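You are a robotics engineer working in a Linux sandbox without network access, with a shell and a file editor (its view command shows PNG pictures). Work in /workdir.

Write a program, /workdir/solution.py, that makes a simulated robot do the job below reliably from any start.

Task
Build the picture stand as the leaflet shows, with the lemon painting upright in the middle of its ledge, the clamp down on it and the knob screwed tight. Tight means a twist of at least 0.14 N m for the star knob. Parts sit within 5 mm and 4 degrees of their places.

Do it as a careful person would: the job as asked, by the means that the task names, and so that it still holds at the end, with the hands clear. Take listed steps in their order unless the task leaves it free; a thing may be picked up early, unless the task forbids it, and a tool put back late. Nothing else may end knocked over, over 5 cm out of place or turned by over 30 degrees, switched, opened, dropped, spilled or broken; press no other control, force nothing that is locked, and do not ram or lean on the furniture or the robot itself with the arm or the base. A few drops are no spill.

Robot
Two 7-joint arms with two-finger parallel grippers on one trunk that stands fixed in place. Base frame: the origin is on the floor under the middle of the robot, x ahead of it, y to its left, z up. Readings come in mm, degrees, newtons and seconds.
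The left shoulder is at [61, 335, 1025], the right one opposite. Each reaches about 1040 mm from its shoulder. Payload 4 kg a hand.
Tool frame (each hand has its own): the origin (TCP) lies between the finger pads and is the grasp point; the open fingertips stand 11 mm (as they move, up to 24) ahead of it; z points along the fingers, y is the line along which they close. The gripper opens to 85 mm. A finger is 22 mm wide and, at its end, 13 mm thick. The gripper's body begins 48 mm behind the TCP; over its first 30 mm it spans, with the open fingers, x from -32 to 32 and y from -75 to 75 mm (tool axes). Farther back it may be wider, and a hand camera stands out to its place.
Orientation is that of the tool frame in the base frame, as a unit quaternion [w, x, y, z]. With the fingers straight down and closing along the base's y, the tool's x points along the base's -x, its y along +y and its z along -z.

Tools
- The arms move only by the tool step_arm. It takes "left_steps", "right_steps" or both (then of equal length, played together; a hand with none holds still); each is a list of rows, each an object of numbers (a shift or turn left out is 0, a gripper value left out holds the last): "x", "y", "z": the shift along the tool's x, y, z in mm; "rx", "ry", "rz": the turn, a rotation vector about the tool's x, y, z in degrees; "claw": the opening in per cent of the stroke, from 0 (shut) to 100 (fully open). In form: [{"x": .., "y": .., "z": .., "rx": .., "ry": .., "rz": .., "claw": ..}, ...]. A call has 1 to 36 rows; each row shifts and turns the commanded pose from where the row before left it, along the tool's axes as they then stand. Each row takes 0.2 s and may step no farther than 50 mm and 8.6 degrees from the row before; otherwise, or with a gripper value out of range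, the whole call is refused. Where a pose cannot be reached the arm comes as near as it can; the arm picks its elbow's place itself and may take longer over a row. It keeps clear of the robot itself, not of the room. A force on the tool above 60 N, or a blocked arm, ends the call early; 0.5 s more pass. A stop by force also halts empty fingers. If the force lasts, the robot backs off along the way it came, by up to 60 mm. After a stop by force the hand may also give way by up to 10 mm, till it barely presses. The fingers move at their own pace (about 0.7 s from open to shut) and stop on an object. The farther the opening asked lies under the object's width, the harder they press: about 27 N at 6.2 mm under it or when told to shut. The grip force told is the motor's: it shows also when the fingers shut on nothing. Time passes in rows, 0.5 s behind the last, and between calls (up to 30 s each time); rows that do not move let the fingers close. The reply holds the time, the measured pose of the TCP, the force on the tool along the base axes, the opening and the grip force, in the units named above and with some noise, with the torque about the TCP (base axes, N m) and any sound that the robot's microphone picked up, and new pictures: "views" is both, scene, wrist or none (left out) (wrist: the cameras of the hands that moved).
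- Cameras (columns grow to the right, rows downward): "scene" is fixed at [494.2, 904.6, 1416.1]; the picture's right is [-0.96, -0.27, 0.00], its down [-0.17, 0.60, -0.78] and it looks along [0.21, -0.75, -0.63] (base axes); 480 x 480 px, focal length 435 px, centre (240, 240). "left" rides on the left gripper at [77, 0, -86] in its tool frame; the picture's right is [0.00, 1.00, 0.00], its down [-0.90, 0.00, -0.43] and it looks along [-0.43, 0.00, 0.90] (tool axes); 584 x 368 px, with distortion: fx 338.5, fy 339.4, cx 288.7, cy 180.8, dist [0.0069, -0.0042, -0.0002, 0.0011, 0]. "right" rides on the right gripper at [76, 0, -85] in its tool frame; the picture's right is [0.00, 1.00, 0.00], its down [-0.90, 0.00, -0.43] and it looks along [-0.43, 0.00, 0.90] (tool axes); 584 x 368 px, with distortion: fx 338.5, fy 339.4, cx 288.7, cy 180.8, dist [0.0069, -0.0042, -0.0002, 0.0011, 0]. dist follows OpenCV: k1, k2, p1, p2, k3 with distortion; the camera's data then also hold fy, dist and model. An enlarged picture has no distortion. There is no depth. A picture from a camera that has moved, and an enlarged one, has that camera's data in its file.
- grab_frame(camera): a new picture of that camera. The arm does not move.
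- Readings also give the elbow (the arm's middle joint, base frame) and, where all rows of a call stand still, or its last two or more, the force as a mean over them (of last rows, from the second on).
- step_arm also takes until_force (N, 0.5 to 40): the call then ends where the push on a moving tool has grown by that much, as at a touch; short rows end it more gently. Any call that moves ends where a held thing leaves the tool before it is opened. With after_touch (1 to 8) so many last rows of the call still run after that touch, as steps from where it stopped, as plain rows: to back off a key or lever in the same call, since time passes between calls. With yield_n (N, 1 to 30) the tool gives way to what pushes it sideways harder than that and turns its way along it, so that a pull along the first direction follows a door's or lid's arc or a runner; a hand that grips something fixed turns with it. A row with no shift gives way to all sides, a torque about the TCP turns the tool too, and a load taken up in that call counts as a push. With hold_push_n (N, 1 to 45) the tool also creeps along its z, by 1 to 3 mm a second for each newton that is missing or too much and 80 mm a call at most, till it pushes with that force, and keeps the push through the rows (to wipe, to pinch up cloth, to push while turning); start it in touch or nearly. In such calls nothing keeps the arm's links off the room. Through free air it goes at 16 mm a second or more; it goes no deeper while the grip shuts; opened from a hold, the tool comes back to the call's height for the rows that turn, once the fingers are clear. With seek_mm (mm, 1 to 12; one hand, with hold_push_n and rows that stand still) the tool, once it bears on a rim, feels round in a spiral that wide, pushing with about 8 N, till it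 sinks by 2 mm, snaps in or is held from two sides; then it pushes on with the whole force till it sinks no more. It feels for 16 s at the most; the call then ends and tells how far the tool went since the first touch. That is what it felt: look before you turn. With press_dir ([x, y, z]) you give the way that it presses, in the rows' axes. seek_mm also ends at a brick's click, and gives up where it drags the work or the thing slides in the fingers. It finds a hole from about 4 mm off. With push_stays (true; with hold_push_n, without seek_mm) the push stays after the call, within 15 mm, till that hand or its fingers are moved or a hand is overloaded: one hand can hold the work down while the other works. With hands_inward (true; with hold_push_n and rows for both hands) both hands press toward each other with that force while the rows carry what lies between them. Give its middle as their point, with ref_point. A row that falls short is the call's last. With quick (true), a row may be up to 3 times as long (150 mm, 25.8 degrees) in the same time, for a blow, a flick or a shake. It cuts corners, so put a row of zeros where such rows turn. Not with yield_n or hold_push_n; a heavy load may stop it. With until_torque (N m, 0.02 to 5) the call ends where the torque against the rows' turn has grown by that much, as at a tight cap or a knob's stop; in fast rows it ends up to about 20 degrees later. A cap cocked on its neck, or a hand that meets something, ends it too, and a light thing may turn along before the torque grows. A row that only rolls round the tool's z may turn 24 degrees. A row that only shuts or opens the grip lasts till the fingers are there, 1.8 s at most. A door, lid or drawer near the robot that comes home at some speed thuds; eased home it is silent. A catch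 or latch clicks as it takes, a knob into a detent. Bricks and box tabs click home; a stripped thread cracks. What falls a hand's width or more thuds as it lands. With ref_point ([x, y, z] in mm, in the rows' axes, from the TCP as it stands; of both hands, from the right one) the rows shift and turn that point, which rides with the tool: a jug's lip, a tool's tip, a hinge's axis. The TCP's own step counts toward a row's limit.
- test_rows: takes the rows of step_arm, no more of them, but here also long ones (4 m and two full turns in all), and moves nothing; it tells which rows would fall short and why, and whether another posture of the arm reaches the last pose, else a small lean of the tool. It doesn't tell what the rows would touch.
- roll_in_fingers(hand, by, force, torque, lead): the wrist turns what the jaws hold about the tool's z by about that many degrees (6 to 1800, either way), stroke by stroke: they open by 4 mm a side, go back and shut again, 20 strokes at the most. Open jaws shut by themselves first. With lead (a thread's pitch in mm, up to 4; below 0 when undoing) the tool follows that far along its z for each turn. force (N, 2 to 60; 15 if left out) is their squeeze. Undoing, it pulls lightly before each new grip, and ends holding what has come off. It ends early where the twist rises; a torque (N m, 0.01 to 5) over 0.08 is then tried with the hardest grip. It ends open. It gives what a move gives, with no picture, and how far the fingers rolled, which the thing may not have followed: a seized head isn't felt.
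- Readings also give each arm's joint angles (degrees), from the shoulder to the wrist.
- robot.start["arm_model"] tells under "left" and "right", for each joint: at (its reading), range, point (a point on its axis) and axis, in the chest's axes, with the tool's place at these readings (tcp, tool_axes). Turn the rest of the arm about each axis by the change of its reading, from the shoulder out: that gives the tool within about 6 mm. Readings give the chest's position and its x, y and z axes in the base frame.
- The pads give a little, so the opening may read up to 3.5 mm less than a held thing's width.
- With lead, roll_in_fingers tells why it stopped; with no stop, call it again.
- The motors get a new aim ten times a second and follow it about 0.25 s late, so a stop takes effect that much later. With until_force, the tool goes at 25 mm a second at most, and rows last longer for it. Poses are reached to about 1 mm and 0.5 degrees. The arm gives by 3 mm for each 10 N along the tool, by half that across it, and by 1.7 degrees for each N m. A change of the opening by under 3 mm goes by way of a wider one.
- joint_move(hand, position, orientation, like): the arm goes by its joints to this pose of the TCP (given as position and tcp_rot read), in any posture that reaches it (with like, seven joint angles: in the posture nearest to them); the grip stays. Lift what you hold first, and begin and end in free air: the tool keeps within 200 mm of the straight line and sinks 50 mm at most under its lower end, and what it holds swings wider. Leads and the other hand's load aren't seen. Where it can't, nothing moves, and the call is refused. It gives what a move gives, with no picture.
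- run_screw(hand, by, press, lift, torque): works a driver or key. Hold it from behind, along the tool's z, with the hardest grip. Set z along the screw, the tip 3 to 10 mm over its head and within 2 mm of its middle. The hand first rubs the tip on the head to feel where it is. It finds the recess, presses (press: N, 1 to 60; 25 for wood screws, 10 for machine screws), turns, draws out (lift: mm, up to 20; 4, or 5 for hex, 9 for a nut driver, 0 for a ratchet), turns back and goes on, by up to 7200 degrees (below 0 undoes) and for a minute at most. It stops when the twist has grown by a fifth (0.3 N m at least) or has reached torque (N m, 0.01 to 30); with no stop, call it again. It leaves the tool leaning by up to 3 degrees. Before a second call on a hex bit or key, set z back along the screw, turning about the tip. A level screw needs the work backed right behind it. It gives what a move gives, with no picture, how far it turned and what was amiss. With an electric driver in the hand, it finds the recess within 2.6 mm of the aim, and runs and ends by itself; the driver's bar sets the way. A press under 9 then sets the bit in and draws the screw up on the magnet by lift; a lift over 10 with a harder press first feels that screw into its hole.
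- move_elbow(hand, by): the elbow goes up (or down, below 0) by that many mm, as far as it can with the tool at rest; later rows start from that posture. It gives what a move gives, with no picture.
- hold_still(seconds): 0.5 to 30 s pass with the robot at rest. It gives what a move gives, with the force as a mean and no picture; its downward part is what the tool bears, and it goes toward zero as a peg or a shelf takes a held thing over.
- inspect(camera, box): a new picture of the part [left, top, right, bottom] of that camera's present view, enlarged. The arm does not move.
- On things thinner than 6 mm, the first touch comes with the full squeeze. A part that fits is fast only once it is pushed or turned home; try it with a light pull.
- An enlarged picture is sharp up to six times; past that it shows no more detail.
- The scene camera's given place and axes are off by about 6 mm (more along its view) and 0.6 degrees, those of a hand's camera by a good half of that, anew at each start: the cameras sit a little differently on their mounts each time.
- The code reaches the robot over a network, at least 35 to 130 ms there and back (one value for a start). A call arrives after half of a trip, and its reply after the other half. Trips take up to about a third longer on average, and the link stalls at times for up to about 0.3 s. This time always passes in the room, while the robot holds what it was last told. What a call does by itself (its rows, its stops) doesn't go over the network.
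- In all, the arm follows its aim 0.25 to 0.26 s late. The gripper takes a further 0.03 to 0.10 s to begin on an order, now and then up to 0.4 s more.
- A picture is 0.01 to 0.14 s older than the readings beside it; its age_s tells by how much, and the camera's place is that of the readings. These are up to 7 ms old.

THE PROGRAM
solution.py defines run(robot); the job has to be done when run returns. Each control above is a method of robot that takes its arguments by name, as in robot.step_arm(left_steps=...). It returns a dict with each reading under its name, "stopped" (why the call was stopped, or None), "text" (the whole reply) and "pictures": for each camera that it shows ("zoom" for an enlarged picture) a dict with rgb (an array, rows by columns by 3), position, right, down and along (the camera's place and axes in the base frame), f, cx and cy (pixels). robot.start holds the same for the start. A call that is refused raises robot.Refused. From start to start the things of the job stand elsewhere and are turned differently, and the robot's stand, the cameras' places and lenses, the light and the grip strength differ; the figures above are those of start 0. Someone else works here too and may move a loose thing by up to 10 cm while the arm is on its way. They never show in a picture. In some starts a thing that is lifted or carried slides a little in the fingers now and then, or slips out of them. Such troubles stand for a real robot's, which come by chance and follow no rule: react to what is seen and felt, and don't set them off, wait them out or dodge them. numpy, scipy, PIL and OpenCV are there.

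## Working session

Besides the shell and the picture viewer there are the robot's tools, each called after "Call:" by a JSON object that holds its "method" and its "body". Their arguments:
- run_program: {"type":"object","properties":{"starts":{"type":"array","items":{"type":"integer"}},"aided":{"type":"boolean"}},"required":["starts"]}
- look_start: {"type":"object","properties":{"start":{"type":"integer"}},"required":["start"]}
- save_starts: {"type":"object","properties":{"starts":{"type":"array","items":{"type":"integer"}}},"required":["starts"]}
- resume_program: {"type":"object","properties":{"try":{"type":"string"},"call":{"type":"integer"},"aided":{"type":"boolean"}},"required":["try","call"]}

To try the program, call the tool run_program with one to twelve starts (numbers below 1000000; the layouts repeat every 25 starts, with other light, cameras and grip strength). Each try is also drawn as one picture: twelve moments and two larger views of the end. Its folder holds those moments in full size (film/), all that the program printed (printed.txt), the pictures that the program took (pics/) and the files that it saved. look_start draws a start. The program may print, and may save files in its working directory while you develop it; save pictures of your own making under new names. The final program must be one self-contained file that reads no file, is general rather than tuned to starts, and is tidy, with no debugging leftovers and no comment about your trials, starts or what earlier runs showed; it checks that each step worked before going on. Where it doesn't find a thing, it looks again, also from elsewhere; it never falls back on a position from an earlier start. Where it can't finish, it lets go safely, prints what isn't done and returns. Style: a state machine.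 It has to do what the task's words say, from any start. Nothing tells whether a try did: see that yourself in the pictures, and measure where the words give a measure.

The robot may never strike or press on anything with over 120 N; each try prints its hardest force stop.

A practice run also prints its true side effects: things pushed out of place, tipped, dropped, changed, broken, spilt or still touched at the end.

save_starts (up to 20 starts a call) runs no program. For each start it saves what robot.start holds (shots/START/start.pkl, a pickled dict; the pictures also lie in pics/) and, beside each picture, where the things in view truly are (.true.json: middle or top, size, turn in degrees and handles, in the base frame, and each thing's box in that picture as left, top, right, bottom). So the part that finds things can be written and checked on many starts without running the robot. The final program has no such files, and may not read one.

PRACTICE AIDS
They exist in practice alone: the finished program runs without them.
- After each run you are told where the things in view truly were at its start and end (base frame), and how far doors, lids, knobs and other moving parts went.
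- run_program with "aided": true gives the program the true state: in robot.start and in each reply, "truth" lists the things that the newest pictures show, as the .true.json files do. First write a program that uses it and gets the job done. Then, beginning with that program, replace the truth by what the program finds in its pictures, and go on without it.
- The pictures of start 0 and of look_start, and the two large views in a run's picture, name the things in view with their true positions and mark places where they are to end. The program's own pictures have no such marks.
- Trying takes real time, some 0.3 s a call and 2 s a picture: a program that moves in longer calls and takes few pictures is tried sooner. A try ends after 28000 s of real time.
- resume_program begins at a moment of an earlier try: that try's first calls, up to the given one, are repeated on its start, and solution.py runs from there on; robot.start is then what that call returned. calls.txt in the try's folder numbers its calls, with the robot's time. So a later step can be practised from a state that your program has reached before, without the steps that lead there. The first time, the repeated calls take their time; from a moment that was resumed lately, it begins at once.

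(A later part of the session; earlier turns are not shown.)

```bash
cd /workdir; cat dev/o_main.py
```

```text
# -------------------------------------------------------- the state machine

PATIENCE = 16
MOVES_PER_PART = 9


class Builder:
    """Each state does one step of the job, checks it and returns the next state."""

    def __init__(self, robot):
        self.cell = Cell(robot)
        self.parts = self.cell.parts
        self.eyes, self.planner = Eyes(self.cell), Planner(self.cell)
        self.hands = Hands(self.cell, self.eyes)
        self.site = self.plan = None
        self.awkward, self.troubles = [], []
        self.tight, self.moves = False, Counter()

    def work(self, state):
        while state:
            dev_state(self, state)  # DEV
            try:
                state = state()
            except Exception as trouble:
                print(f"Trouble: {trouble}")
                dev_trouble(trouble)  # DEV
                self.troubles.append(trouble)
                state = self.recover if len(self.troubles) < PATIENCE else self.give_up

    def next_part(self):
        return next((self.parts[name] for name in ORDER if not self.parts[name].fitted), None)

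    def adopt(self, plan):
        """Takes up a plan, unless there is none or its part has been moved too often."""
        if plan is None or self.moves[plan.part.name] >= MOVES_PER_PART:
            return False
        self.plan = plan
        self.moves[plan.part.name] += 1
        return True

    def survey(self):
        pictures = self.eyes.survey(float(bool(self.troubles)))
        self.eyes.learn_room(pictures)
        self.eyes.find(pictures)
        return self.search

    def search(self):
        """Looks for what is missing: on the stand, round where it was, then all over the table."""
        eyes, room, base, part = self.eyes, self.cell.room, self.parts["base"], self.next_part()
        room.clutter = max(room.clutter, 60.0 * bool(eyes.missing()))
        if part in eyes.missing() and part.upset and part.name in SETTLING and base.pose is not None:
            if part.last_seen is not None and np.linalg.norm((part.last_seen - base.pose[:3, 3])[:2]) < 130.0:
                eyes.find_on_stand(part, eyes.look_at_stand())
        for part in eyes.missing():
            if part.pose is None and part.last_seen is not None:
                pictures = eyes.look_about(part.last_seen)
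                eyes.review(pictures)
                eyes.find(pictures, part.last_seen)
        for variety in (0.5, 1.0, 1.0):
            if eyes.missing():
                pictures = eyes.survey(variety)
                eyes.review(pictures)
                for part in eyes.missing():
                    part.upset = True
                eyes.find(pictures)
        if any(part.name != "block" for part in eyes.missing()):
            print("Cannot find the " + " and the ".join(part.name for part in eyes.missing()))
            return self.give_up
        room.clutter = 0.0
        if self.plan and self.plan.arm.load:
            return self.choose_way
        return self.choose_site if self.site is None else self.choose_move

    def choose_site(self):
        self.site, self.awkward = self.planner.choose_site()
        return self.choose_move

    def choose_move(self):
        base, planner, part = self.parts["base"], self.planner, self.next_part()
        if part is None:
            if not self.tight:
                return self.tighten
            return self.finish if close_to(self.cell.drawn, np.eye(4), 45.0, 27.5) else self.push_back
        if part.stuck:
            plan = planner.fitting_on(part)
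        elif self.awkward:
            plan = planner.relay(self.awkward[-1], self.site)
        elif part.name == "mast" and not close_to(base.pose, self.site, 10.0, 4.0):
            plan = planner.move(base, base.pose, [(way_down(self.site), 0.0)])
        else:
            plan = planner.fitting(part, part.pose) or planner.relay(part, base.pose)
        if not self.adopt(plan):
            print(f"No way to go on with the {part.name}")
            return self.give_up
        if part.stuck:
            return self.take_again
        return self.draw_near if plan.purpose == "draw" else self.take

    def draw_near(self):
        self.hands.draw_near(self.plan)
        return self.choose_move

    def take(self):
        self.hands.take(self.plan)
        return self.carry

    def take_again(self):
        self.hands.grasp(self.plan)
        self.hands.watch_over(self.plan)
        return self.insert

    def choose_way(self):
        plan = self.plan
        ways = self.planner.ways_in(plan.part) if plan.fits else self.planner.ways_down(plan)
        return self.carry if self.planner.onward(plan, ways) else self.put_back

    def carry(self):
        self.hands.bring(self.plan)
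        if not self.plan.fits:
            return self.set_down
        return self.start_thread if self.plan.part.name == "knob" else self.insert

    def set_down(self):
        if over_the_block(self.plan.part, self.plan.way[-1], self.parts["block"]):
            self.hands.set_in_block(self.plan)
        else:
            self.hands.set_down(self.plan)
        if self.plan.part in self.awkward:
            self.awkward.remove(self.plan.part)
        return self.search

    def put_back(self):
        self.hands.put_back(self.plan)
        return self.search

    def insert(self):
        self.hands.insert(self.plan)
        self.hands.let_go(self.plan)
        self.hands.check_seat(self.plan.part)
        return self.choose_move

    def start_thread(self):
        self.hands.start_thread(self.plan)
        self.hands.leave_in_thread(self.plan)
        return self.tighten

    def tighten(self):
        self.hands.tighten(self.plan)
        self.tight = True
        return self.choose_move

    def push_back(self):
        if not self.adopt(self.planner.pushing_back(self.parts["rest"])):
            print("Not done: the painting's rest is not back at its place")
            return self.finish
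        self.hands.push_back(self.plan)
        return self.choose_move

    def recover(self):
        if self.cell.arms[0].table_colour is None:
            return self.survey
        trouble, plan = self.troubles[-1], self.plan
        if plan:
            self.hands.back_out(plan)
        if isinstance(trouble, Moved):
            self.cell.lose(trouble.part)
        if plan and plan.arm.load and isinstance(trouble, BadHold):
            return self.put_back
        return self.search

    def finish(self):
        """Looks the stand over once more and takes the hands clear."""
        bodies = self.eyes.measure(self.eyes.look_at_stand())
        amiss = [name for name in ORDER[:-1] if bodies[self.parts[name]].seen > 150.0 and not (
            bodies[self.parts[name]].support > 0.3 and self.eyes.in_place(self.parts[name], self.parts[name].pose))]
        for arm in self.cell.arms:
            self.cell.park(arm)
        print("Not seen at its place: " + ", ".join(amiss) if amiss else "The stand is built and the knob is tight")
        return None

    def give_up(self):
        """Lays down what is held, takes the hands clear and tells what is left to do."""
        plan = self.plan
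        steps = [partial(self.hands.back_out, plan), lambda: plan.arm.load and self.hands.put_back(plan)] if plan else []
        for step in steps + [partial(self.cell.park, arm) for arm in self.cell.arms]:
            try:
                step()
            except Exception as trouble:
                print(f"Trouble: {trouble}")
        left = [f"fitting the {name}" for name in ORDER if not self.parts[name].fitted]
        print("Not done: " + ", ".join(left + ["tightening the knob"] * (not self.tight) or ["the last check"]))
        return None
```

```bash
cd /workdir; cat dev/n_hands.py
```

```text
# ------------------------------------------------------------ handling parts

NUDGES = ((0.0, 0.0), (0.0, 0.0), (0.0, -0.9), (0.0, 0.9), (0.9, 0.0), (-0.9, 0.0))
LIGHT_PUSH = 2.5
ON_THE_MAST = ("ledge", "rail", "clamp")
TENON_TOP = 18.0
ROLLING_HAND = Boxes.of([(-60, 60, -60, 60, -160, -100)], 45.0)
THREAD = 10.3
TORQUE = 0.35
FINGERS_OFF_CLAMP = 27.5


class Hands:
    """Takes parts, lays them down and fits them."""

    def __init__(self, cell, eyes):
        self.cell, self.eyes, self.parts = cell, eyes, cell.parts

    def make_way(self, arm, track):
        """Parks the other arm if it stands near the track."""
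        other, sweep = self.cell.rig.other(arm), swept(arm, track)
        if gap(other.boxes().at(np.eye(4)[None]), sweep, 60.0)[0] < 60.0:
            self.cell.park(other, sweep)

    def check_grip(self, plan):
        if not plan.width - 4.5 < plan.arm.opening < plan.width + 4.5:
            raise BadHold(f"the fingers stand at {plan.arm.opening:.0f} mm on the {plan.part.name}")

    def approach(self, plan):
        """Brings the open fingers round the part; returns the rest of the tool's path."""
        arm, part, planned = plan.arm, plan.part, plan.part.pose
        self.make_way(arm, plan.take_track)
        self.cell.travel(arm, plan.take_track[0])
        arm.grip(plan.opening)
        arm.way_out = [arm.pose]
        for k in (1, 2):
            self.still_there(part, arm)
            path = part.pose @ inv(planned) @ plan.take_path
            if arm.line(path[k], pace=4.0, rest=2, until_force=6.0):
                self.cell.lose(part)
                raise Trouble(f"the fingers met something on their way to the {part.name}")
        self.still_there(part, arm)
        path = part.pose @ inv(planned) @ plan.take_path[2:]
        if difference(arm.pose, path[0])[0] > 0.8:
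            arm.line(path[0], pace=2.0, until_force=6.0)
        return path[1:]

    def still_there(self, part, arm):
        if not self.eyes.confirm(part, [self.cell.picture(arm)]):
            self.cell.lose(part)
            raise Trouble(f"the {part.name} is no longer where it was")

    def grasp(self, plan):
        """Closes the fingers on the part; returns the rest of the tool's path."""
        arm, part = plan.arm, plan.part
        path = self.approach(plan)
        arm.grip(0.0)
        self.check_grip(plan)
        arm.load, part.hold, part.stuck = part, inv(plan.grasp), False
        return path

    def take(self, plan):
        arm, path = plan.arm, self.grasp(plan)
        arm.way_out = list(path)
        if arm.line(path[0], pace=4.0, until_force=16.0) or arm.line(path[1], pace=8.0):
            raise Trouble(f"the {plan.part.name} did not come up")
        arm.way_out = []
        self.check_grip(plan)

    def draw_near(self, plan):
        """Slides the painting in its rest to where it can be lifted out upright."""
        arm, painting, rest = plan.arm, plan.part, self.parts["rest"]
        planned = painting.pose
        path = self.approach(plan)
        goal, self.cell.touched = stood_up(painting.pose @ inv(planned) @ plan.way[-1]), rest_under(painting.pose)

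        def go(poses, opening):
            stopped = arm.line(*poses, pace=3.0, until_force=10.0)
            arm.way_out = [arm.pose @ shift(z=-55.0)]
            if stopped:
                self.cell.lose(painting)
                raise Trouble("the painting's rest does not slide")
            arm.grip(opening)

        go(path[:1], plan.width + 26.0)
        go(path[1:2], plan.width + 13.0)
        go(path[2:3], 0.0)
        self.check_grip(plan)
        go(raised(path[3:8], 0.7), plan.width + 13.0)
        go(path[8:9], plan.width + 26.0)
        go(path[9:10], plan.opening)
        arm.line(*path[10:], pace=4.0, until_force=8.0)
        arm.way_out, painting.pose, rest.pose = [], goal, rest_under(goal)
        self.still_there(painting, arm)
        self.cell.note_rest(rest_under(painting.pose))

    def push_back(self, plan):
        """Pushes the empty rest toward its place and looks where it has got to."""
        arm, rest, path = plan.arm, plan.part, plan.take_path
        self.make_way(arm, plan.take_track)
        self.cell.travel(arm, plan.take_track[0])
        arm.grip(0.0)
        stopped = arm.line(path[2], pace=4.0, until_force=5.0) or arm.line(*path[3:-2], pace=2.5, until_force=8.0)
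        arm.line(arm.pose @ shift(z=-60.0), pace=8.0)
        arm.grip(60.0)
        pictures, step = [self.cell.picture(arm)], inv(rest.pose) @ plan.way[-1]
        guesses = [rest.pose @ shift(y=a * step[1, 3]) @ turn(EZ, b * heading(step))
                   for a, b in itertools.product((0.0, 0.4, 0.7, 1.0, 1.3), (0.0, 0.5, 0.8, 1.1, 1.4, 1.7))]
        body = max((refit(rest, T, pictures, self.cell.things(rest), 9.0) for T in guesses),
                   key=lambda body: body.support + body.weakest)
        dev_confirm(self.eyes, rest, body, pictures)  # DEV
        self.cell.touched = rest.pose
        self.cell.note_rest(body.pose if borne_out(body) else plan.way[-1])
        if stopped:
            raise Trouble("the painting's rest cannot be pushed back")

    def let_go(self, plan):
        """Opens the fingers and draws them back."""
        arm, part = plan.arm, plan.part
        part.pose, part.hold, arm.load = arm.pose @ part.hold, None, None
        arm.way_out = [arm.pose @ shift(z=-60.0)]
        arm.grip(plan.width + SLACK)
        if arm.line(arm.pose @ shift(z=-25.0), pace=4.0, until_force=6.0) or arm.line(*arm.way_out, pace=10.0):
            raise Trouble(f"the fingers caught on something when leaving the {part.name}")
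        arm.way_out = []

    def back_out(self, plan):
        """After a trouble: notes a part that has left the fingers, and takes the hand into free air."""
        arm, part = plan.arm, plan.part
        arm.wait(1.0)
        if arm.load and arm.opening < plan.width - 4.5:
            part.pose, arm.load = arm.pose @ part.hold, None
            self.cell.lose(part, upset=True)
            arm.way_out = [arm.pose @ shift(z=-60.0)] if arm.way_out else []
        if arm.way_out and not arm.load and arm.opening < plan.opening - 3.0:
            arm.grip(plan.opening)
        way, arm.way_out, arm.aim = arm.way_out, [], arm.pose
        if way:
            arm.line(*way, pace=4.0, until_force=15.0)

    def sights(self, plan):
        """The points that the other hand's camera should have in view while the part is put in place."""
        part = plan.part
        if not plan.fits:
            return np.concatenate([part.shape.boxes.at(T).corners() for T in (plan.way[0], plan.way[-1])])
        sides = np.array(list(itertools.product((-1, 1), (-1, 1), (0, 1)))) * (32.0, 22.0, 25.0)
        return np.concatenate([apply(self.aim_of(part, h), sides) for h in (2.0, part.entry + 8.0)]
                              + [self.joint_points(part, part.entry / 2)])

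    def sweep(self, plan):
        """The room that the arm takes up while it puts the part in place."""
        groups = [swept(plan.arm, plan.put_track, plan.width + SLACK)]
        if plan.fits and plan.part.name == "knob":
            groups.append(ROLLING_HAND.at(plan.way[-1] @ plan.grasp))
        return Boxes.join(groups)

    def watch_over(self, plan):
        """Takes the other hand's camera to where it sees the part being put in place; tells whether it could."""
        across = (plan.way[-1] @ plan.grasp)[:3, 1]
        if plan.fits and plan.part.name == "knob":
            across = self.parts["base"].pose[:3, 0]
        return self.eyes.watch(self.cell.rig.other(plan.arm), self.sights(plan),
                               lambda direction: 1.0 - abs(direction @ across), self.sweep(plan))

    def bring(self, plan):
        """Brings the held part to the start of its way, with the other hand's camera watching."""
        arm, eye = plan.arm, self.cell.rig.other(plan.arm)
        watching = self.watch_over(plan) and eye.pose[:3, 3].tolist()
        if not watching:
            self.make_way(arm, plan.put_track)
        elif plan.fits:
            self.eyes.measure([self.cell.picture(eye)])
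        self.cell.travel(arm, plan.put_track[0])
        self.check_grip(plan)
        if not watching or np.linalg.norm(eye.pose[:3, 3] - watching) > 20.0:
            self.watch_over(plan)

    def set_down(self, plan):
        arm, part, place = plan.arm, plan.part, plan.way[-1]
        part.hold = self.eyes.rough_hold(arm, arm.pose, [self.cell.picture(a) for a in self.cell.arms])
        self.check_slide(plan)
        tool, arm.way_out = place @ inv(part.hold), [arm.pose]
        arm.settle(raised(tool, LIFT - 5.0))
        stopped = arm.line(raised(tool, 6.0), pace=4.0, until_force=5.0)
        if stopped or not arm.line(raised(tool, -5.0), pace=1.0, until_force=3.0):
            raise Trouble(f"the {part.name} did not come down on the table")
        self.check_grip(plan)
        self.let_go(plan)
        part.pose = place
        if not self.eyes.confirm(part, [self.cell.picture(a) for a in self.cell.arms]):
            self.cell.lose(part, upset=True)

    def set_in_block(self, plan):
        """Stands the knob in the hole of its block."""
        arm, knob, block, eye = plan.arm, plan.part, self.parts["block"], self.cell.rig.other(plan.arm)

        def tool_at(*place):
            aim = block.pose @ IN_BLOCK @ shift(*place)
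            return aim @ turn(EZ, heading(inv(aim) @ arm.pose @ knob.hold)) @ inv(knob.hold)

        def look():
            points = apply(block.pose, list(itertools.product((-35.0, 35.0), (-35.0, 35.0), (0.0, 70.0))))
            pictures = [self.cell.picture(arm), self.cell.picture(eye), self.cell.picture(eye, points)]
            self.eyes.measure(pictures, arm, holder=block)

        look()
        arm.way_out = [arm.pose]
        for x, y in NUDGES:
            arm.settle(tool_at(0.0, 0.0, STUD + 8.0))
            look()
            arm.settle(tool_at(x, y, STUD + 3.0))
            arm.line(tool_at(x, y, 0.5), pace=0.5, until_force=2.5)
            self.check_grip(plan)
            height = (inv(block.pose @ IN_BLOCK) @ arm.pose @ knob.hold)[2, 3]
            print("    in block", round(height, 1), arm.force)  # DEV
            if height < 5.0:
                self.let_go(plan)
                return self.eyes.place(knob, knob.pose)
        raise Trouble("the knob does not go into its block")

    def put_back(self, plan):
        """Lowers the part, however it sits in the fingers, where it was taken from."""
        arm = plan.arm
        self.make_way(arm, plan.take_track)
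        self.cell.travel(arm, plan.take_track[-1])
        arm.way_out = [arm.pose]
        arm.line(raised(arm.pose, -LIFT - 12.0), pace=2.0, until_force=4.0)
        self.let_go(plan)
        self.cell.lose(plan.part, upset=True)

    def check_slide(self, plan):
        distance, angle = difference(inv(plan.part.hold), plan.grasp)
        if distance > 9.0 or angle > 7.0:
            raise Trouble(f"the {plan.part.name} has slid in the fingers")

    def aim_of(self, part, height):
        """The pose that the part should have at a height over its seat, on the stand as last measured."""
        beam, parts = self.parts["base"].pose @ BEAM, self.parts
        if part.name == "knob":
            return parts["clamp"].pose @ INSERT @ shift(z=height)
        if part.name == "painting":
            ledge = frame(parts["ledge"].pose[:3, 3], beam[:3, :3])
            yaw = heading(inv(beam) @ parts["ledge"].pose)
            return ledge @ turn(EZ, yaw) @ part.seat @ shift(0.0, -np.interp(height, (12, 30), (0.4, 4.0)), height)
        if part.name not in ON_THE_MAST:
            return beam @ part.seat @ shift(z=height)
        mast = parts["mast"].pose @ shift(z=MORTISE)
        mast = mast @ turn(EZ, -heading(inv(beam) @ mast))
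        if part.name == "ledge":
            mast = between(beam, mast, np.interp(height, (170.0, 230.0), (0.0, 1.0)))
        aim = mast @ part.seat @ shift(z=height)
        if part.name == "rail" and height < 40.0:
            right, left = (apply(inv(aim) @ parts[name].pose, 181.0 * EZ) for name in ("right post", "left post"))
            yaw = np.degrees(np.arctan2(*(right - left)[1::-1]))
            aim = aim @ shift(*(right + left)[:2] / 2) @ turn(EZ, yaw)
        return aim

    def joint_points(self, part, height):
        """Points round the joint that the part meets next, when it is at that height."""
        wide = part.name == "painting" or (part.name in ("ledge", "rail") and height < part.entry)
        x = 112.0 if wide else 34.0
        return apply(self.aim_of(part, height), list(itertools.product((-x, x), (-22.0, 22.0), (-35.0, 30.0))))

    def height_of(self, arm):
        part = arm.load
        return (inv(self.aim_of(part, 0.0)) @ arm.pose @ part.hold)[2, 3]

    def look_at_joint(self, plan, twice=False):
        """Measures the stand and the held part; twice, the other hand also looks from a second side."""
        arm, eye = plan.arm, self.cell.rig.other(plan.arm)
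        points = self.joint_points(plan.part, self.height_of(arm))
        pictures = [self.cell.picture(arm), self.cell.picture(eye), self.cell.picture(eye, points)]
        first = unit(points.mean(0) - pictures[1].pose[:3, 3])
        if twice and self.eyes.watch(eye, points, lambda d: (d @ first) ** 2, self.sweep(plan)):
            pictures += [self.cell.picture(eye), self.cell.picture(eye, points)]
        self.eyes.measure(pictures, arm)

    def relabel(self, plan):
        """Names the held part's sides so that it ends at its seat, not at a twin of it."""
        part, tool = plan.part, plan.way[-1] @ plan.grasp
        seat = self.parts["base"].pose @ BEAM @ part.seat
        twin = min(part.twins, key=lambda twin: difference(tool @ part.hold @ twin, seat)[1])
        part.hold, plan.grasp, plan.way = part.hold @ twin, inv(twin) @ plan.grasp, [T @ twin for T in plan.way]

    def tool_at(self, arm, height, x=0.0, y=0.0, yaw=0.0):
        """The tool pose that has the held part at a height over its seat, and a little off if so asked."""
        return self.aim_of(arm.load, height) @ shift(x, y) @ turn(EZ, yaw) @ inv(arm.load.hold)

    def lower(self, plan, height, pace, force):
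        """Lowers the held part along its way; tells whether it got to that height unhindered."""
        arm, start = plan.arm, self.height_of(plan.arm)
        goals = [self.tool_at(arm, h) for h in np.linspace(start, height, int(abs(start - height) / 20.0) + 3)[1:]]
        stopped = arm.line(*goals, pace=pace, until_force=force)
        self.check_grip(plan)
        print("    at", plan.part.name, round(self.height_of(arm), 1), bool(stopped), arm.force)  # DEV
        return not stopped

    def feel_in(self, plan, mouth):
        """Circles wider and wider under a light push till the part sinks past the mouth; tells whether it did."""
        arm, angles = plan.arm, np.linspace(0.0, 2.0 * np.pi, 13)
        down = -arm.pose[:3, :3].T @ self.aim_of(plan.part, 0.0)[:3, 2]
        for radius in (0.8, 1.3, 1.8, 2.3, 2.8):
            height = self.height_of(arm)
            circle = [self.tool_at(arm, height, radius * np.cos(a), radius * np.sin(a), 0.3 * radius * np.sin(2.0 * a))
                      for a in angles + 4.0 * radius]
            arm.line(*circle, self.tool_at(arm, height), hold_push_n=LIGHT_PUSH, press_dir=down.tolist())
            self.check_grip(plan)
            print("    felt", radius, round(self.height_of(arm), 1), arm.force)  # DEV
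            if self.height_of(arm) < mouth - 5.0:
                return True
        return False

    def pass_mouth(self, plan, mouth):
        """Takes the part from over the mouth of a joint into it, looking anew whenever it is held up."""
        arm, close_fit = plan.arm, mouth < 30.0 and plan.part.name != "painting"
        for attempt in range(4):
            arm.settle(self.tool_at(arm, mouth + 8.0))
            self.look_at_joint(plan, twice=close_fit or attempt > 0)
            self.check_slide(plan)
            arm.settle(self.tool_at(arm, mouth + 3.5))
            if self.lower(plan, mouth - (7.0 if close_fit else 20.0), 0.5 if close_fit else 1.0, 3.5):
                return
            if self.feel_in(plan, mouth if close_fit else mouth - 13.0):
                return
            arm.line(moved(arm.pose, (mouth + 8.0 - self.height_of(arm)) * self.aim_of(plan.part, 0.0)[:3, 2]), pace=2.0)
        raise Trouble(f"the {plan.part.name} does not go in")

    def insert(self, plan):
        """Lowers the held part through each of its joints to its seat."""
        arm, part = plan.arm, plan.part
        self.relabel(plan)
        self.look_at_joint(plan)
        self.check_slide(plan)
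        arm.way_out = [self.tool_at(arm, part.entry + 9.0), self.tool_at(arm, part.entry + 32.0)]
        for mouth in [part.entry] + [TENON_TOP] * (part.name == "rail"):
            if self.height_of(arm) > mouth - 5.0:
                if mouth < part.entry:
                    self.slide_to(plan, mouth + 8.0)
                self.pass_mouth(plan, mouth)
        self.slide_to(plan, 0.0)

    def slide_to(self, plan, height):
        """Slides the part on down to a height; where it binds, it is lined up anew."""
        arm = plan.arm
        for _ in range(5):
            if self.height_of(arm) > height + 8.0:
                self.lower(plan, height + 4.0, 2.0, 6.0)
            if self.height_of(arm) < height + 9.0:
                self.lower(plan, height if height else -2.5, 0.7, 5.0)
            if height and self.height_of(arm) < height + 3.0:
                return
            self.look_at_joint(plan)
            if self.height_of(arm) < height + 2.0:
                return
            self.check_slide(plan)
            arm.line(self.tool_at(arm, self.height_of(arm) + 2.0), pace=1.0, until_force=6.0)
        raise Trouble(f"the {plan.part.name} does not go home")

    def on_axis(self, arm, height, roll=0.0):
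        """The tool pose that holds the knob in line with the insert, rolled on from how it is now."""
        aim = self.aim_of(arm.load, height)
        return aim @ turn(EZ, heading(inv(aim) @ arm.pose @ arm.load.hold) - roll) @ inv(arm.load.hold)

    def start_thread(self, plan):
        """Sets the knob's stud into the insert and turns it till the thread holds it against a light pull."""
        arm = plan.arm
        self.look_at_joint(plan)
        self.check_slide(plan)
        arm.way_out = [arm.pose]
        for x, y in NUDGES:
            arm.line(self.on_axis(arm, 14.0), pace=3.0, until_force=8.0)
            arm.line(*(self.on_axis(arm, 14.0, roll) for roll in np.linspace(0.0, -160.0 - arm.roll, 16)))
            arm.way_out = [arm.pose]
            for height in (8.0, 3.0):
                arm.settle(self.on_axis(arm, height))
                self.look_at_joint(plan)
            nudge = self.aim_of(arm.load, 0.0)[:3, :3] @ (x, y, 0.0)
            arm.settle(moved(self.on_axis(arm, 2.5), nudge))
            stopped = arm.line(moved(self.on_axis(arm, -4.0), nudge), pace=0.4, until_force=2.5)
            self.check_grip(plan)
            print("    touch", bool(stopped), round(self.height_of(arm), 1), arm.force)  # DEV
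            if stopped and self.height_of(arm) > -2.5:
                continue
            for _ in range(2):
                arm.line(*(self.on_axis(arm, self.height_of(arm), roll) for roll in np.linspace(0.0, 160.0, 28)[1:]),
                         hold_push_n=3.0)
            print("    turned", round(self.height_of(arm), 1), arm.force)  # DEV
            held = arm.line(arm.pose @ shift(z=-5.0), pace=0.4, until_force=4.5)
            self.look_at_joint(plan)
            print("    pull", bool(held), round(self.height_of(arm), 1), arm.force)  # DEV
            if self.height_of(arm) < -3.5:
                return
        raise Trouble("the knob's thread does not take")

    def knob_height(self, arm):
        """Looks how far the stud's tip stands over the mouth of the insert."""
        knob, eye = self.parts["knob"], self.cell.rig.other(arm)
        pictures = [self.cell.picture(arm), self.cell.picture(eye), self.cell.picture(eye, self.joint_points(knob, 0.0))]
        poses = [self.aim_of(knob, height) @ turn(EZ, roll) for height in (-6.0, -9.5) for roll in (0, 15, 30, 45)]
        bodies = [Body(knob.shape, T, Freedom(T, (1.5, 1.5, 3.0, 0.5, 0.5, 10.0))) for T in poses]
        for body in bodies:
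            fit_bodies([body], pictures, self.cell.things(knob), 4.0)
        knob.pose = max(bodies, key=lambda body: body.support + body.weakest).pose
        if not borne_out(self.eyes.measure(pictures)[knob]):
            self.cell.lose(knob, upset=True)
            raise Trouble("the knob is not to be seen in the clamp")
        return (inv(self.aim_of(knob, 0.0)) @ knob.pose)[2, 3]

    def leave_in_thread(self, plan):
        arm, knob = plan.arm, plan.part
        knob.pose, knob.hold, knob.fitted, arm.load = arm.pose @ knob.hold, None, True, None
        arm.way_out = [arm.pose @ shift(z=-60.0)]
        arm.grip(plan.width + SLACK)

    def tighten(self, plan):
        """Rolls the knob on in the fingers till it bears on the mast with the torque asked."""
        arm, knob = plan.arm, plan.part
        if not arm.way_out:
            self.watch_over(plan)
            self.cell.travel(arm, plan.put_track[-1])
        self.knob_height(arm)
        for _ in range(8):
            axis = self.aim_of(knob, FINGERS_OFF_CLAMP + fingertip(plan.width))
            star = apply(inv(axis) @ knob.pose, STAR[1] * EZ)
            tool = tool_frame(apply(axis, star * (1, 1, 0)), -axis[:3, 2], arm.pose[:3, 1])
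            arm.way_out = [tool @ shift(z=-60.0)]
            if arm.line(tool, pace=3.0, until_force=6.0):
                raise Trouble("the fingers met something on their way to the knob")
            stopped = arm.rig.call("roll_in_fingers", hand=arm.name, by=900.0, force=15.0, torque=TORQUE, lead=0.1)
            arm.aim, arm.way_out = arm.pose, [arm.pose @ shift(z=-60.0)]
            height = self.knob_height(arm)
            print("    height", round(height, 2), stopped)  # DEV
            if stopped and "torque" in stopped and height < 1.5 - THREAD:
                arm.line(*arm.way_out, pace=4.0, until_force=6.0)
                arm.way_out = []
                return
        raise Trouble("the knob does not come tight")

    def check_seat(self, part):
        """Looks whether the part that was just let go sits at its place."""
        part.fitted = True
        body = self.eyes.measure([self.cell.picture(arm) for arm in self.cell.arms], fresh=[part])[part]
        print("    seated", part.name, np.round(difference(part.pose, self.parts["base"].pose @ BEAM @ part.seat), 1))  # DEV
        if not (borne_out(body) and self.eyes.in_place(part, part.pose)):
            self.cell.lose(part, upset=True)
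            raise Trouble(f"the {part.name} is not seen at its place")
```

```bash
cd /workdir; cat dev/k_cell.py dev/m_eyes.py; cat dev/y_dev.py; cat /tmp/sum.sh
```

```text
# ---------------------------------------------------------- the work place

SURVEY = {"right": (((730, -110), 20, 76, 90), ((680, -400), -40, 66, 140), ((720, -310), -5, 72, 180),
                    ((730, -40), 30, 70, 200), ((730, -300), 0, 76, 270)),
          "left": (((700, 470), 5, 76, 90), ((690, 520), 15, 72, 165), ((720, 260), -10, 72, 180),
                   ((720, 60), -35, 70, 210), ((730, 200), -10, 76, 270))}
RESTING_PLACES = ((400, 300, 1090), (340, 270, 1150), (420, 330, 1300), (380, 520, 1150))


def swept(arm, track, opening=85.0):
    """Boxes of the arm at the postures of a track."""
    tools, points = arm.kin.forward(track[np.unique(np.linspace(0, len(track) - 1, 4).astype(int))])
    limbs = limb_boxes(arm.kin, points)
    return Boxes.join([limbs.item(i) for i in range(len(tools))] + [hand_boxes(opening).at(T) for T in tools])


def views(target, distance, azimuth, elevation, rolls):
    """Tool poses whose camera looks at the target, a little above the fingers in its picture."""
    z, x = rot(EZ, azimuth) @ rot(EY, elevation) @ EX, rot(EZ, azimuth) @ EY
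    camera = frame(np.asarray(target) - distance * z, np.stack([x, np.cross(z, x), z], 1))
    return np.array([camera @ turn(EZ, roll) @ turn(EX, -5.0) @ inv(CAMERA_MOUNT) for roll in rolls])


class Room:
    """The table and what bounds it; cautious until it has been seen."""

    def __init__(self):
        self.table, self.front, self.wall = TABLE_HEIGHT, 440.0, -450.0
        self.leaflet, self.leaflet_half = shift(900.0, 300.0), 400.0
        self.clutter = 200.0

    def place_leaflet(self, foot):
        """From points on the near outline of its white sheet, most of which lie on its foot."""
        fits = []
        for angle in np.arange(-30.0, 30.5, 1.0):
            local = foot @ rot(EZ, angle)[:2, :2]
            near = np.percentile(local[:, 0], 8)
            fits.append(((np.abs(local[:, 0] - near) < 6.0).sum(), angle, near))
        count, angle, near = max(fits)
        if count > 50:
            local = foot @ rot(EZ, angle)[:2, :2]
            along = local[local[:, 0] < near + 15.0, 1]
            self.leaflet = turn(EZ, angle) @ shift(near - 5.0, (along.min() + along.max()) / 2)
            self.leaflet_half = max(np.ptp(along) / 2 + 15.0, 450.0 - np.ptp(along) / 2)

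    def boxes(self):
        top, half = self.table, self.leaflet_half
        leaflet = Boxes.of([(x, 300, -half, half, top, top + z) for x, z in ((0, 70), (25, 150), (55, 285))])
        return Boxes.join([leaflet.at(self.leaflet),
                           Boxes.of([(self.front, 1400, -900, 1600, top - 60, top + self.clutter),
                                     (-600, 1400, self.wall - 200, self.wall, 0, 2600),
                                     (self.front, 1400, self.wall + 1260, 1600, top, top + 70)])])


class Cell:
    """The robot among the things: free moves and pictures.

    Drawn is how far the robot has moved the painting's rest from its place, and touched is where the rest
    stood before a move that is not yet counted in that.
    """

    def __init__(self, robot):
        self.rig = Rig(robot)
        self.arms = list(self.rig.arms.values())
        self.room = Room()
        self.parts = make_parts()
        self.drawn, self.touched = np.eye(4), None
        self.rng = np.random.default_rng(0)

    def things(self, *without):
        """Boxes of the parts that stand or lie at known places."""
        return Boxes.join(part.boxes() for part in self.parts.values()
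                          if part.pose is not None and part.hold is None and part not in without)

    def lose(self, part, upset=False):
        """Notes that the part has to be looked for; upset, it may lie on any side."""
        if not upset and in_its_rest(part, part.pose):
            self.parts["rest"].pose = None
        part.last_seen, part.pose, part.hold = apply(part.pose, part.shape.middle), None, None
        part.fitted, part.stuck, part.upset = False, False, part.upset or upset

    def note_rest(self, pose):
        if self.touched is not None:
            self.drawn, self.touched = self.drawn @ inv(self.touched) @ pose, None
        self.parts["rest"].pose = pose

    def obstacles(self, *without):
        return Boxes.join([self.room.boxes(), self.things(*without)])

    def space(self, arm):
        load = arm.load.shape.boxes.at(arm.load.hold) if arm.load else None
        return Space(arm.kin, self.obstacles(), Boxes.join([TRUNK, self.rig.other(arm).boxes()]), arm.opening, load)

    def risk(self, a, b):
        """How bad it would be for a part to fall between the places a and b; 1 at the least."""
        (x, y, z), room = np.moveaxis((a + b) / 2, -1, 0), self.room
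        inside = np.minimum(np.minimum(x - room.front, 900.0 - x), np.minimum(y - room.wall, 720.0 - y))
        risk = 1.0 + (z - room.table) / 150.0 + np.maximum(110.0 - inside, 0.0) / 15.0
        for part in (self.parts["base"], self.parts["painting"]):
            if part.pose is not None and part.hold is None:
                risk += np.maximum(170.0 - np.hypot(x - part.pose[0, 3], y - part.pose[1, 3]), 0.0) / 40.0
        return risk

    def way_to(self, arm, q, straight=True):
        """Joint waypoints to the posture q, or None; a load stays low and over the table if it can."""
        space, start, path = self.space(arm), arm.joints, None
        if arm.load and np.abs(q - start).max() > 15.0:
            path = space.carrying(start, q, apply(arm.load.hold, arm.load.shape.middle), self.risk, self.rng)
        for space.brink in ([self.room.front] if arm.load else []) + [-np.inf]:
            path = path or space.route(start, q, self.rng, straight)
        return path and [leg for a, b in zip([start] + path, path) for leg in space.legs(a, b)]

    def reach(self, arm, q):
        """Moves through free air to the posture q; tells whether there was a way."""
        for attempt in range(5):
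            way = self.way_to(arm, q, attempt < 2)
            if way is None:
                return False
            if all(arm.swing(leg) for leg in way):
                return True
        return False

    def travel(self, arm, q):
        """Reaches the posture q, with the other arm parked first if need be."""
        if not self.reach(arm, q):
            self.park(self.rig.other(arm), swept(arm, np.linspace(arm.joints, q, 4)))
            if not self.reach(arm, q):
                raise Trouble(f"no free way for the {arm.name} arm")

    def go_to_any(self, arm, poses, costs=0.0, keep_clear=None):
        """Travels to the best of the poses; tells whether one could be reached."""
        space, costs = self.space(arm), np.broadcast_to(costs, len(poses))
        if keep_clear is not None:
            space.robot = Boxes.join([space.robot, keep_clear])
        near = np.flatnonzero(space.within_reach(poses))
        near, failed = near[np.argsort(costs[near])], []
        for some in np.split(near, np.arange(150, len(near), 150)):
            index, q, swivel, _ = space.postures(poses[some], 8.0)
            cost = (costs[some][index] + 0.25 * np.abs(swivel)
                    + 0.4 * np.linalg.norm((q - arm.joints) * JOINT_COST, axis=1))
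            for batch in np.split(q[np.argsort(cost)], np.arange(300, len(q), 300)):
                for goal in batch[space.clearance(batch) >= 25.0] if len(batch) else ():
                    if all(np.abs(goal - other).max() > 40.0 for other in failed):
                        if self.reach(arm, goal):
                            return True
                        failed.append(goal)
                    if len(failed) == 2:
                        return False
        return False

    def picture(self, arm, points=None):
        """A picture of the arm's camera, enlarged about the points if some are given."""
        arm.steady()
        robot, box = self.rig.robot, None
        if points is not None:
            c = apply(inv(arm.pose @ arm.mount), points)
            pixels = LENS[1:] + LENS[0] * c[:, :2] / np.maximum(c[:, 2:], 20.0)
            low, high = np.maximum(pixels.min(0), 0), np.minimum(pixels.max(0), PICTURE_SIZE)
            share = max(((high - low) / PICTURE_SIZE).max(), 1 / 6)
            if share < 0.85:
                corner = np.clip((low + high - share * PICTURE_SIZE) / 2, 0, (1 - share) * PICTURE_SIZE)
                box = np.r_[corner, corner + share * PICTURE_SIZE].tolist()
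        if box is None:
            data = robot.grab_frame(camera=arm.name)["pictures"][arm.name]
        else:
            data = robot.inspect(camera=arm.name, box=box)["pictures"]["zoom"]
        fingers = finger_boxes(arm.opening).at(arm.pose).grown(2.0)
        return Picture(data, arm, arm.pose[:3, 3], Boxes.join([fingers, self.rig.other(arm).boxes(False)]))

    def park(self, arm, keep_clear=None):
        """Takes the arm back from the table's middle, unless it holds a part."""
        side = 1.0 if arm.name == "left" else -1.0
        poses = np.array([tool_frame((x, side * y, z), rot(EY, -lean) @ -EZ, rot(EZ, roll) @ EY)
                          for x, y, z in RESTING_PLACES for lean in (0, 25, 60) for roll in range(0, 360, 45)])
        costs = np.repeat(25.0 * np.arange(len(RESTING_PLACES)), 24)
        return not arm.load and (self.go_to_any(arm, poses, costs, keep_clear) or self.go_to_any(arm, poses, costs))

    def survey(self, arm, variety=0.0):
        """Pictures of the arm's side of the table from several places; variety scatters them."""
        pictures = []
        for (x, y), azimuth, elevation, roll in SURVEY[arm.name]:
            x, y, azimuth = (x, y, azimuth) + variety * self.rng.uniform(-1.0, 1.0, 3) * (80.0, 60.0, 30.0)
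            turns = np.array([0, 20, -20, 40, -40])
            poses = np.concatenate([views((x, y, self.room.table), distance, azimuth, elevation, roll + turns)
                                    for distance in (460.0, 520.0)])
            if self.go_to_any(arm, poses, np.r_[np.abs(turns), np.abs(turns) + 15]):
                pictures.append(self.picture(arm))
        return pictures


# ------------------------------------------------------ watching the work

FOUND = 0.38
FINDING_ORDER = ("base", "painting", "ledge", "mast", "rail", "right post", "left post", "clamp", "knob", "block")
UNSURE = (3.0, 3.0, 5.0, 2.0, 2.0, 2.0)

# How a fitted part settles in its play: the pivot's height, the shift back, the lean and the spread of all that.
SETTLING = {"mast": (14.0, 0.0, -1.05, (0.2, 0.1, 0.4, 0.3, 0.3, 0.4)),
            "right post": (14.0, 0.0, -0.95, (0.2, 0.1, 0.4, 0.15, 0.2, 0.4)),
            "left post": (14.0, 0.0, -0.95, (0.2, 0.1, 0.4, 0.15, 0.2, 0.4)),
            "ledge": (0.0, 0.2, 0.0, (0.4, 0.3, 0.2, 0.3, 0.15, 0.6)),
            "rail": (0.0, 2.5, -0.4, (0.8, 0.5, 0.4, 0.4, 0.2, 0.3)),
            "painting": (0.0, -0.5, -1.8, (1.5, 1.0, 0.3, 0.5, 0.15, 0.6)),
            "clamp": (0.0, 3.2, -1.2, (1.2, 0.8, 0.6, 0.3, 0.3, 0.4))}


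def in_fingers(part, tool):
    """The freedom of a held part: it slides and turns between the pads, and hardly otherwise."""
    about_x, _, about_z = 0.3 * telling(part.shape, part.hold)
    return Freedom(tool, (4.0, 0.12, 4.0, about_x, 4.0, about_z))


def settled(part, base):
    """The likely pose of a part in the stand, and its freedom there."""
    height, back, lean, spread = SETTLING[part.name]
    pivot = base @ BEAM @ part.seat @ shift(0.0, back, height) @ turn(EX, lean)
    return pivot @ shift(z=-height), Freedom(pivot, spread)


def unsettled(part, pose):
    """The pose and the freedom of a part that is only thought to be at that pose."""
    return pose, Freedom(pose, np.r_[np.ones(3), telling(part.shape) ** 0.75] * UNSURE)


def borne_out(body):
    return body.seen > 25.0 and body.support > 0.42 and body.weakest > 0.2


class Eyes:
    """Finds the parts and measures where they are."""

    def __init__(self, cell):
        self.cell, self.parts, self.room = cell, cell.parts, cell.room

    def free_arms(self):
        return [arm for arm in self.cell.arms if not arm.load]

    def survey(self, variety=0.0):
        pictures = []
        for arm in self.free_arms()[::-1]:
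            self.cell.park(self.cell.rig.other(arm))
            pictures += self.cell.survey(arm, variety)
        return pictures

    def learn_room(self, pictures):
        self.room.table = calibrate(self.cell.arms, pictures)
        for arm in self.cell.arms:
            arm.table_colour = table_colour([p for p in pictures if p.arm is arm], self.room.table)
        survey_room(self.room, pictures)

    def missing(self):
        return [self.parts[name] for name in FINDING_ORDER if self.parts[name].pose is None]

    def find(self, pictures, centre=None):
        """Looks in the pictures for the missing parts, on the whole table or round the centre."""
        low, high = np.array([self.room.front - 10.0, self.room.wall]), np.array([1100.0, self.room.wall + 1260.0])
        if centre is not None:
            centre = np.clip(centre[:2], low, high)
            low, high = np.maximum(low, centre - 260.0), np.minimum(high, centre + 260.0)
        grid, overheads = Grid(low[0], high[0], low[1], high[1], 2.5), {}
        adrift = self.stand() if self.parts["base"].pose is None else []
        hiders = self.cell.things(*adrift)
        for part in self.missing():
            if part.material not in overheads:
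                overheads[part.material] = Overhead(pictures, grid, part.material, hiders)
            overhead, things = overheads[part.material], self.cell.things(*adrift)
            if part.upset and centre is not None:
                quality, pose = locate_upset(part, pictures, overhead, things, self.room.table)
            else:
                rests = part.rests if part.upset else part.rests[:1]
                quality, pose = locate(part, pictures, overhead, rests, things, self.room.table)
            if quality > FOUND:
                dev_found(self, part, pose, pictures)  # DEV
                self.place(part, pose)

    def place(self, part, pose):
        """Notes where a part was found, and so where the things that go with it are."""
        part.pose = pose
        if in_its_rest(part, pose) and self.parts["rest"].pose is None:
            self.cell.note_rest(rest_under(pose))
        knob, block = self.parts["knob"], self.parts["block"]
        if part in (knob, block) and knob.pose is not None and over_the_block(knob, knob.pose, block):
            knob.pose = block.pose @ IN_BLOCK @ turn(EZ, heading(inv(block.pose) @ knob.pose))
        if part.name == "base":
            for member in self.stand()[1:]:
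                member.pose = pose @ BEAM @ member.seat

    def find_on_stand(self, part, pictures):
        """Looks along the part's way to its seat for it; notes it as fitted or as stuck on the way."""
        self.measure(pictures)
        seat, things, bodies = settled(part, self.parts["base"].pose)[0], self.cell.things(part), []
        for height in np.arange(0.0, part.entry - 2.0, 9.0):
            body = Body(part.shape, *unsettled(part, seat @ shift(z=height)))
            fit_bodies([body], pictures, things, 6.0)
            bodies.append(body)
        body = max(bodies, key=lambda body: body.support + body.weakest)
        dev_confirm(self, part, body, pictures)  # DEV
        if borne_out(body) and body.support + body.weakest > 0.85:
            part.pose, part.fitted = body.pose, self.in_place(part, body.pose)
            part.stuck = not part.fitted

    def in_place(self, part, pose):
        """Whether a part at that pose sits where it belongs in the stand."""
        off = inv(self.parts["base"].pose @ BEAM @ part.seat) @ pose
        return off[2, 3] < 3.0 and close_to(off, np.eye(4), 6.5, 4.0)

    def look_at_stand(self):
        """Pictures of the whole stand from two sides."""
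        beam, pictures = self.parts["base"].pose @ BEAM, []
        points = apply(beam, list(itertools.product((-110.0, 110.0), (-45.0,), (10.0, 130.0, 250.0))))
        for arm in self.free_arms():
            side = rot(EZ, -35.0 if arm.name == "left" else 35.0) @ beam[:3, 1]
            if self.watch(arm, points, lambda direction: 1.0 - direction @ side):
                pictures.append(self.cell.picture(arm))
        return pictures

    def look_about(self, centre):
        """Pictures of a place on the table from above and from two sides."""
        arm = min(self.free_arms(), key=lambda arm: np.linalg.norm(arm.kin.shoulder - centre))
        self.cell.park(self.cell.rig.other(arm))
        target, pictures = np.r_[centre[:2], self.room.table], []
        for azimuth, elevation in ((0.0, 80.0), (50.0, 62.0), (-50.0, 62.0)):
            offsets = list(itertools.product((0.0, 70.0, 140.0), (0.0, -20.0, 20.0), (0.0, -10.0, -20.0, -30.0)))
            poses = [views(target, 400.0 + d, azimuth + a, elevation + e, np.arange(0.0, 360.0, 45.0))
                     for d, a, e in offsets]
            costs = np.repeat(np.abs(offsets) @ (0.3, 1.0, 2.0), 8)
            if self.cell.go_to_any(arm, np.concatenate(poses), costs):
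                pictures.append(self.cell.picture(arm))
        return pictures

    def confirm(self, part, pictures, enough=25.0):
        """Refits a part that lies on the table; false if enough of it should show but it isn't there."""
        body = refit(part, part.pose, pictures, self.cell.things(part))
        dev_confirm(self, part, body, pictures)  # DEV
        if borne_out(body):
            part.pose = body.pose
        return borne_out(body) or body.seen < enough

    def review(self, pictures):
        """Notes which of the loose parts in view are no longer at their places."""
        for part in self.parts.values():
            loose = part.pose is not None and part.hold is None and not (part.fitted or part.stuck)
            if loose and part.name in FINDING_ORDER and not self.confirm(part, pictures, 4.0 * part.shape.size):
                self.cell.lose(part)

    def stand(self):
        return [self.parts["base"]] + [self.parts[name] for name in ORDER if self.parts[name].fitted]

    def measure(self, pictures, arm=None, fresh=(), holder=None):
        """Refits the stand, or else a holder, and what the arm holds; fresh parts were just let go.

        Returns each part's body.
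        """
        base, *members = group = [holder] if holder else self.stand()
        slide = on_table(base.shape, base.pose)
        bodies = {base: Body(base.shape, base.pose, slide)}
        for part in members:
            known = part.name in SETTLING and part not in fresh
            pose, play = settled(part, base.pose) if known else unsettled(part, part.pose)
            bodies[part] = Body(part.shape, pose, slide, play)
        if arm:
            tool = next((p.tool for p in pictures if p.arm is arm), arm.pose)
            bodies[arm.load] = Body(arm.load.shape, tool @ self.rough_hold(arm, tool, pictures),
                                    in_fingers(arm.load, tool))
        fit_bodies(list(bodies.values()), pictures, self.cell.things(*bodies), 5.0)
        dev_measure(self, bodies, pictures, arm)  # DEV
        if sum(bodies[part].seen * (bodies[part].support - 0.35) for part in group) < 20.0:
            raise Moved(base)
        for part in group:
            part.pose = bodies[part].pose
        if arm:
            if not borne_out(bodies[arm.load]):
                raise BadHold(f"cannot make out how the {arm.load.name} sits in the fingers")
            arm.load.hold = inv(tool) @ bodies[arm.load].pose
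        return bodies

    def rough_hold(self, arm, tool, pictures):
        """How the held part sits in the fingers, even if it has slid far."""
        part, things, best = arm.load, self.cell.things(), None
        slides = sorted(itertools.product((0.0, -10.0, 10.0), (0.0, -10.0, 10.0), (0, -7, 7, -14, 14, -24, 24)),
                        key=np.linalg.norm)
        for x, z, angle in slides:
            body = Body(part.shape, tool @ shift(x, 0.0, z) @ turn(EY, angle) @ part.hold, in_fingers(part, tool))
            fit_bodies([body], pictures, things, 8.0)
            if best is None or body.support + body.weakest > best.support + best.weakest + 0.05:
                best = body
            if borne_out(best) and best.support + best.weakest > 1.1:
                break
        return inv(tool) @ best.pose

    def watch(self, arm, points, skew, keep_clear=None):
        """Takes the arm's camera to where it sees the points; skew tells from 0 to 1 how bad a line of sight is."""
        middle = (points.min(0) + points.max(0)) / 2
        size = np.linalg.norm(points - middle, axis=1).max()
        hiders = Boxes.join([self.cell.things()] + ([] if keep_clear is None else [keep_clear]))
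        up = (self.parts["base"].pose @ BEAM)[:3, 2]
        rolls, poses, costs = np.arange(0.0, 360.0, 45.0), [], []
        for azimuth, elevation in itertools.product(np.arange(-180.0, 180.0, 15.0), (10.0, 25.0, 40.0, 55.0, 70.0)):
            direction = rot(EZ, azimuth) @ rot(EY, elevation) @ EX
            covered = hidden(middle - 330.0 * direction, points - 4.0 * direction, hiders, 1.0).mean()
            cost = 200.0 * covered + 130.0 * skew(direction) + 120.0 * max(0.0, 0.45 + direction @ up)
            for distance in (260.0, 340.0, 430.0):
                poses.append(views(middle, distance, azimuth, elevation, rolls))
                costs.append(np.full(len(rolls), cost + 0.1 * distance + 300.0 * max(0.0, size / distance - 0.45)))
        return self.cell.go_to_any(arm, np.concatenate(poses), np.concatenate(costs), keep_clear)




import pickle,time,os,copyreg
np.set_printoptions(precision=2,suppress=True,linewidth=190)
class Logged:
    """dev: counts calls and logs them"""
    def __init__(s,robot,n=0): s.r=robot; s.start=robot.start; s.Refused=robot.Refused; s.n=n; s.last=None; s.verbose=False; s.n0=n; s.t0=time.time()
    def __getattr__(s,m):
        def f(**k):
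            if s.n>s.n0+1100 or time.time()-s.t0>3900: raise SystemExit('dev limit')
            try: out=getattr(s.r,m)(**k); s.n+=1
            except s.Refused as e: print(f'   [{s.n} {m}] REFUSED',e); raise
            if 't' in out: s.last=out
            if out.get('stopped') and 'as much as was asked' not in out['stopped']: print(f'   [{s.n} {m}] STOP',out['stopped'])
            for key in out:
                if 'sound' in key or 'heard' in key: print(f'   [{s.n}]',key,out[key])
            if s.verbose: print(out['text'])
            return out
        return f
StandMoved=Trouble
def as_module():
    import sys,types
    m=types.ModuleType(__name__); m.__dict__.update(globals()); sys.modules[__name__]=m
def dump(obj,rig,name):
    as_module()
    r=rig.robot; rig.robot=None; pics=rig.readings.pop('pictures',None)
    pickle.dump((obj,r.n),open(f'{name}_{r.n}.pkl','wb')); rig.robot=r
def draw(pic,items,name):
    im=np.ascontiguousarray(cv2.resize(pic.rgb,None,fx=2,fy=2,interpolation=cv2.INTER_CUBIC))
    for shape,T,hid in items:
        pts=visible_edges(shape,T,pic,Boxes.join([pic.blockers,hid]))[0]
        for u,v in pic.project(apply(T,pts))[0]: cv2.circle(im,(int((u*2+.5)*4),int((v*2+.5)*4)),5,(0,255,0),-1,cv2.LINE_AA,2)
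    cv2.imwrite(name+'.jpg',im[...,::-1])
def v6(T): return np.r_[T[:3,3],rotvec(T[:3,:3])]
DRAW=True
def dev_state(b,state):
    r=b.cell.rig.robot; p=b.plan
    print(f'[{r.n}] t={b.cell.rig.readings["t"]:.0f} cpu={time.process_time():.0f} {state.__name__}',*( [p.part.name,p.arm.name,f'cost {p.cost:.0f} w {p.width:.0f} grasp',p.grasp[:3,3].round(),p.grasp[:3,2].round(1),'fits' if p.fits else p.way[-1][:2,3].round()] if state.__name__ in('take','draw_near') else []),flush=True)
    grips={n:q.grips for n,q in b.parts.items()}
    for q in b.parts.values(): q.grips=None
    dump((b,state.__name__),b.cell.rig,'s_'+state.__name__)
    for n,q in b.parts.items(): q.grips=grips[n]
def dev_measure(e,bodies,pictures,arm):
    base=list(bodies)[0]; beam=bodies[base].pose@BEAM; n=e.cell.rig.robot.n
    out=[f'base {bodies[base].support:.2f} {(v6(inv(base.pose)@bodies[base].pose)[[0,1,5]]).round(1)}']
    for p,b in bodies.items():
        if p is base: continue
        if arm and p is arm.load: out.append(f'HELD {p.name} {b.seen:.0f} {b.support:.2f} {b.weakest:.2f} d{v6(inv(arm.pose)@b.pose@inv(p.hold)).round(1)} at{v6(inv(beam@p.seat)@b.pose).round(1)}')
        elif p is list(bodies)[-1-bool(arm)] or b.seen>25 and b.support<0.4: out.append(f'{p.name} {b.seen:.0f} {b.support:.2f} {b.weakest:.2f} {v6(inv(beam@p.seat)@b.pose).round(1)}')
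    print(f'    [{n}]','; '.join(out).replace('  ',' '))
    if DRAW:
        for i,pic in enumerate(pictures):
            draw(pic,[(b.shape,b.pose,Boxes.join([c.shape.boxes.at(c.pose) for c in bodies.values() if c is not b])) for b in bodies.values()],f'm{n}_{i}')
def dev_confirm(e,part,body,pictures):
    n=e.cell.rig.robot.n
    if body.seen: print(f"    [{n}] confirm", part.name, round(body.seen), round(body.support, 2), round(body.weakest, 2), v6(inv(part.pose) @ body.pose).round(1) if part.pose is not None else v6(body.pose))
    if DRAW and not borne_out(body) and body.seen>25:
        for i,pic in enumerate(pictures): draw(pic,[(part.shape,body.pose,e.cell.things(part))],f'c{n}_{part.name.replace(" ","")}_{i}')
def dev_trouble(t):
    if not isinstance(t,Trouble):
        import traceback; print(traceback.format_exc())
def dev_found(e,part,pose,pictures):
    n=e.cell.rig.robot.n
    if part.last_seen is not None or part.upset:
        print(f'    [{n}] found',part.name,apply(pose,part.shape.middle).round(),'up',pose[2,:3].round(2))
        if DRAW:
            for i,pic in enumerate(pictures[:3]): draw(pic,[(part.shape,pose,e.cell.things(part))],f'f{n}_{part.name.replace(" ","")}_{i}')
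def load_state(path,robot=None):
    as_module()
    (b,name),n=pickle.load(open(path,'rb'))
    fresh=make_parts()
    for k,q in b.parts.items():
        for a in ('grips','shape','rests','layings','twins','lookalikes','seat','entry'): setattr(q,a,getattr(fresh[k],a))
    for q in b.parts.values(): vars(q).setdefault('stuck',False)
    vars(b).setdefault('tight',False); vars(b).setdefault('moves',Counter()); vars(b.cell).setdefault('touched',None)
    if robot: b.cell.rig.robot=Logged(robot,n)
    return b,name
def run(robot):
    global PATIENCE
    PATIENCE=int(open('/workdir/dev/PATIENCE').read())
    if robot.start['t']>0:
        b,name=load_state(open('/workdir/dev/RESUME').read().strip(),robot); b.troubles=[t for t in b.troubles[-1:] if name=='recover']; b.cell.rig.readings.update(robot.start)
    else: b,name=Builder(Logged(robot)),'survey'
    if os.path.exists('/workdir/dev/SCENE.py'):
        g=dict(globals(),b=b,name=name); exec(open('/workdir/dev/SCENE.py').read(),g); return
    b.work(getattr(b,name))
#!/bin/bash
# condensed story of tries
for d in "$@"; do echo "== $d"; python3 - "$d" <<'P'
import sys,re
out=[]
for l in open(sys.argv[1]+'/printed.txt'):
    l=l.rstrip()
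    m=re.match(r'\[(\d+)\] t=(\d+) cpu=\d+ (\w+)(.*)',l)
    if m:
        if m[3] in('take','draw_near'): out.append(f"\n[{m[1]}]{m[3]} "+' '.join(m[4].split(' cost')[0].split())+(' fit' if 'fits' in l else ' lay'))
        elif m[3] in('put_back','take_again','push_back','finish','give_up','tighten'): out.append(f'[{m[1]}]{m[3]}')
        last=m[2]
    elif l.startswith('    at '): w=re.match(r'    at [a-z ]+ (\S+) (\w+)',l); out.append(w[1]+('!' if w[2]=='True' else ''))
    elif l.startswith('    felt'): out.append('~'+l.split()[2])
    elif l.startswith('    seated'): out.append('seated'+l[l.index('['):])
    elif re.match(r'    (touch|pull|height)',l): out.append(' '.join(l.split()[:3])[:22])
    elif re.match(r'Trouble|Not |No |Cannot|The stand|Traceback',l) or 'heard' in l or 'found' in l and 'REFUSED' not in l: out.append('<'+l.strip()[:95]+'>')
    elif 'STOP' in l and 'left the tool' not in l and 'torque' not in l: out.append('<'+l.strip()[:110]+'>')
print(' '.join(out),'t',last)
P
done
```

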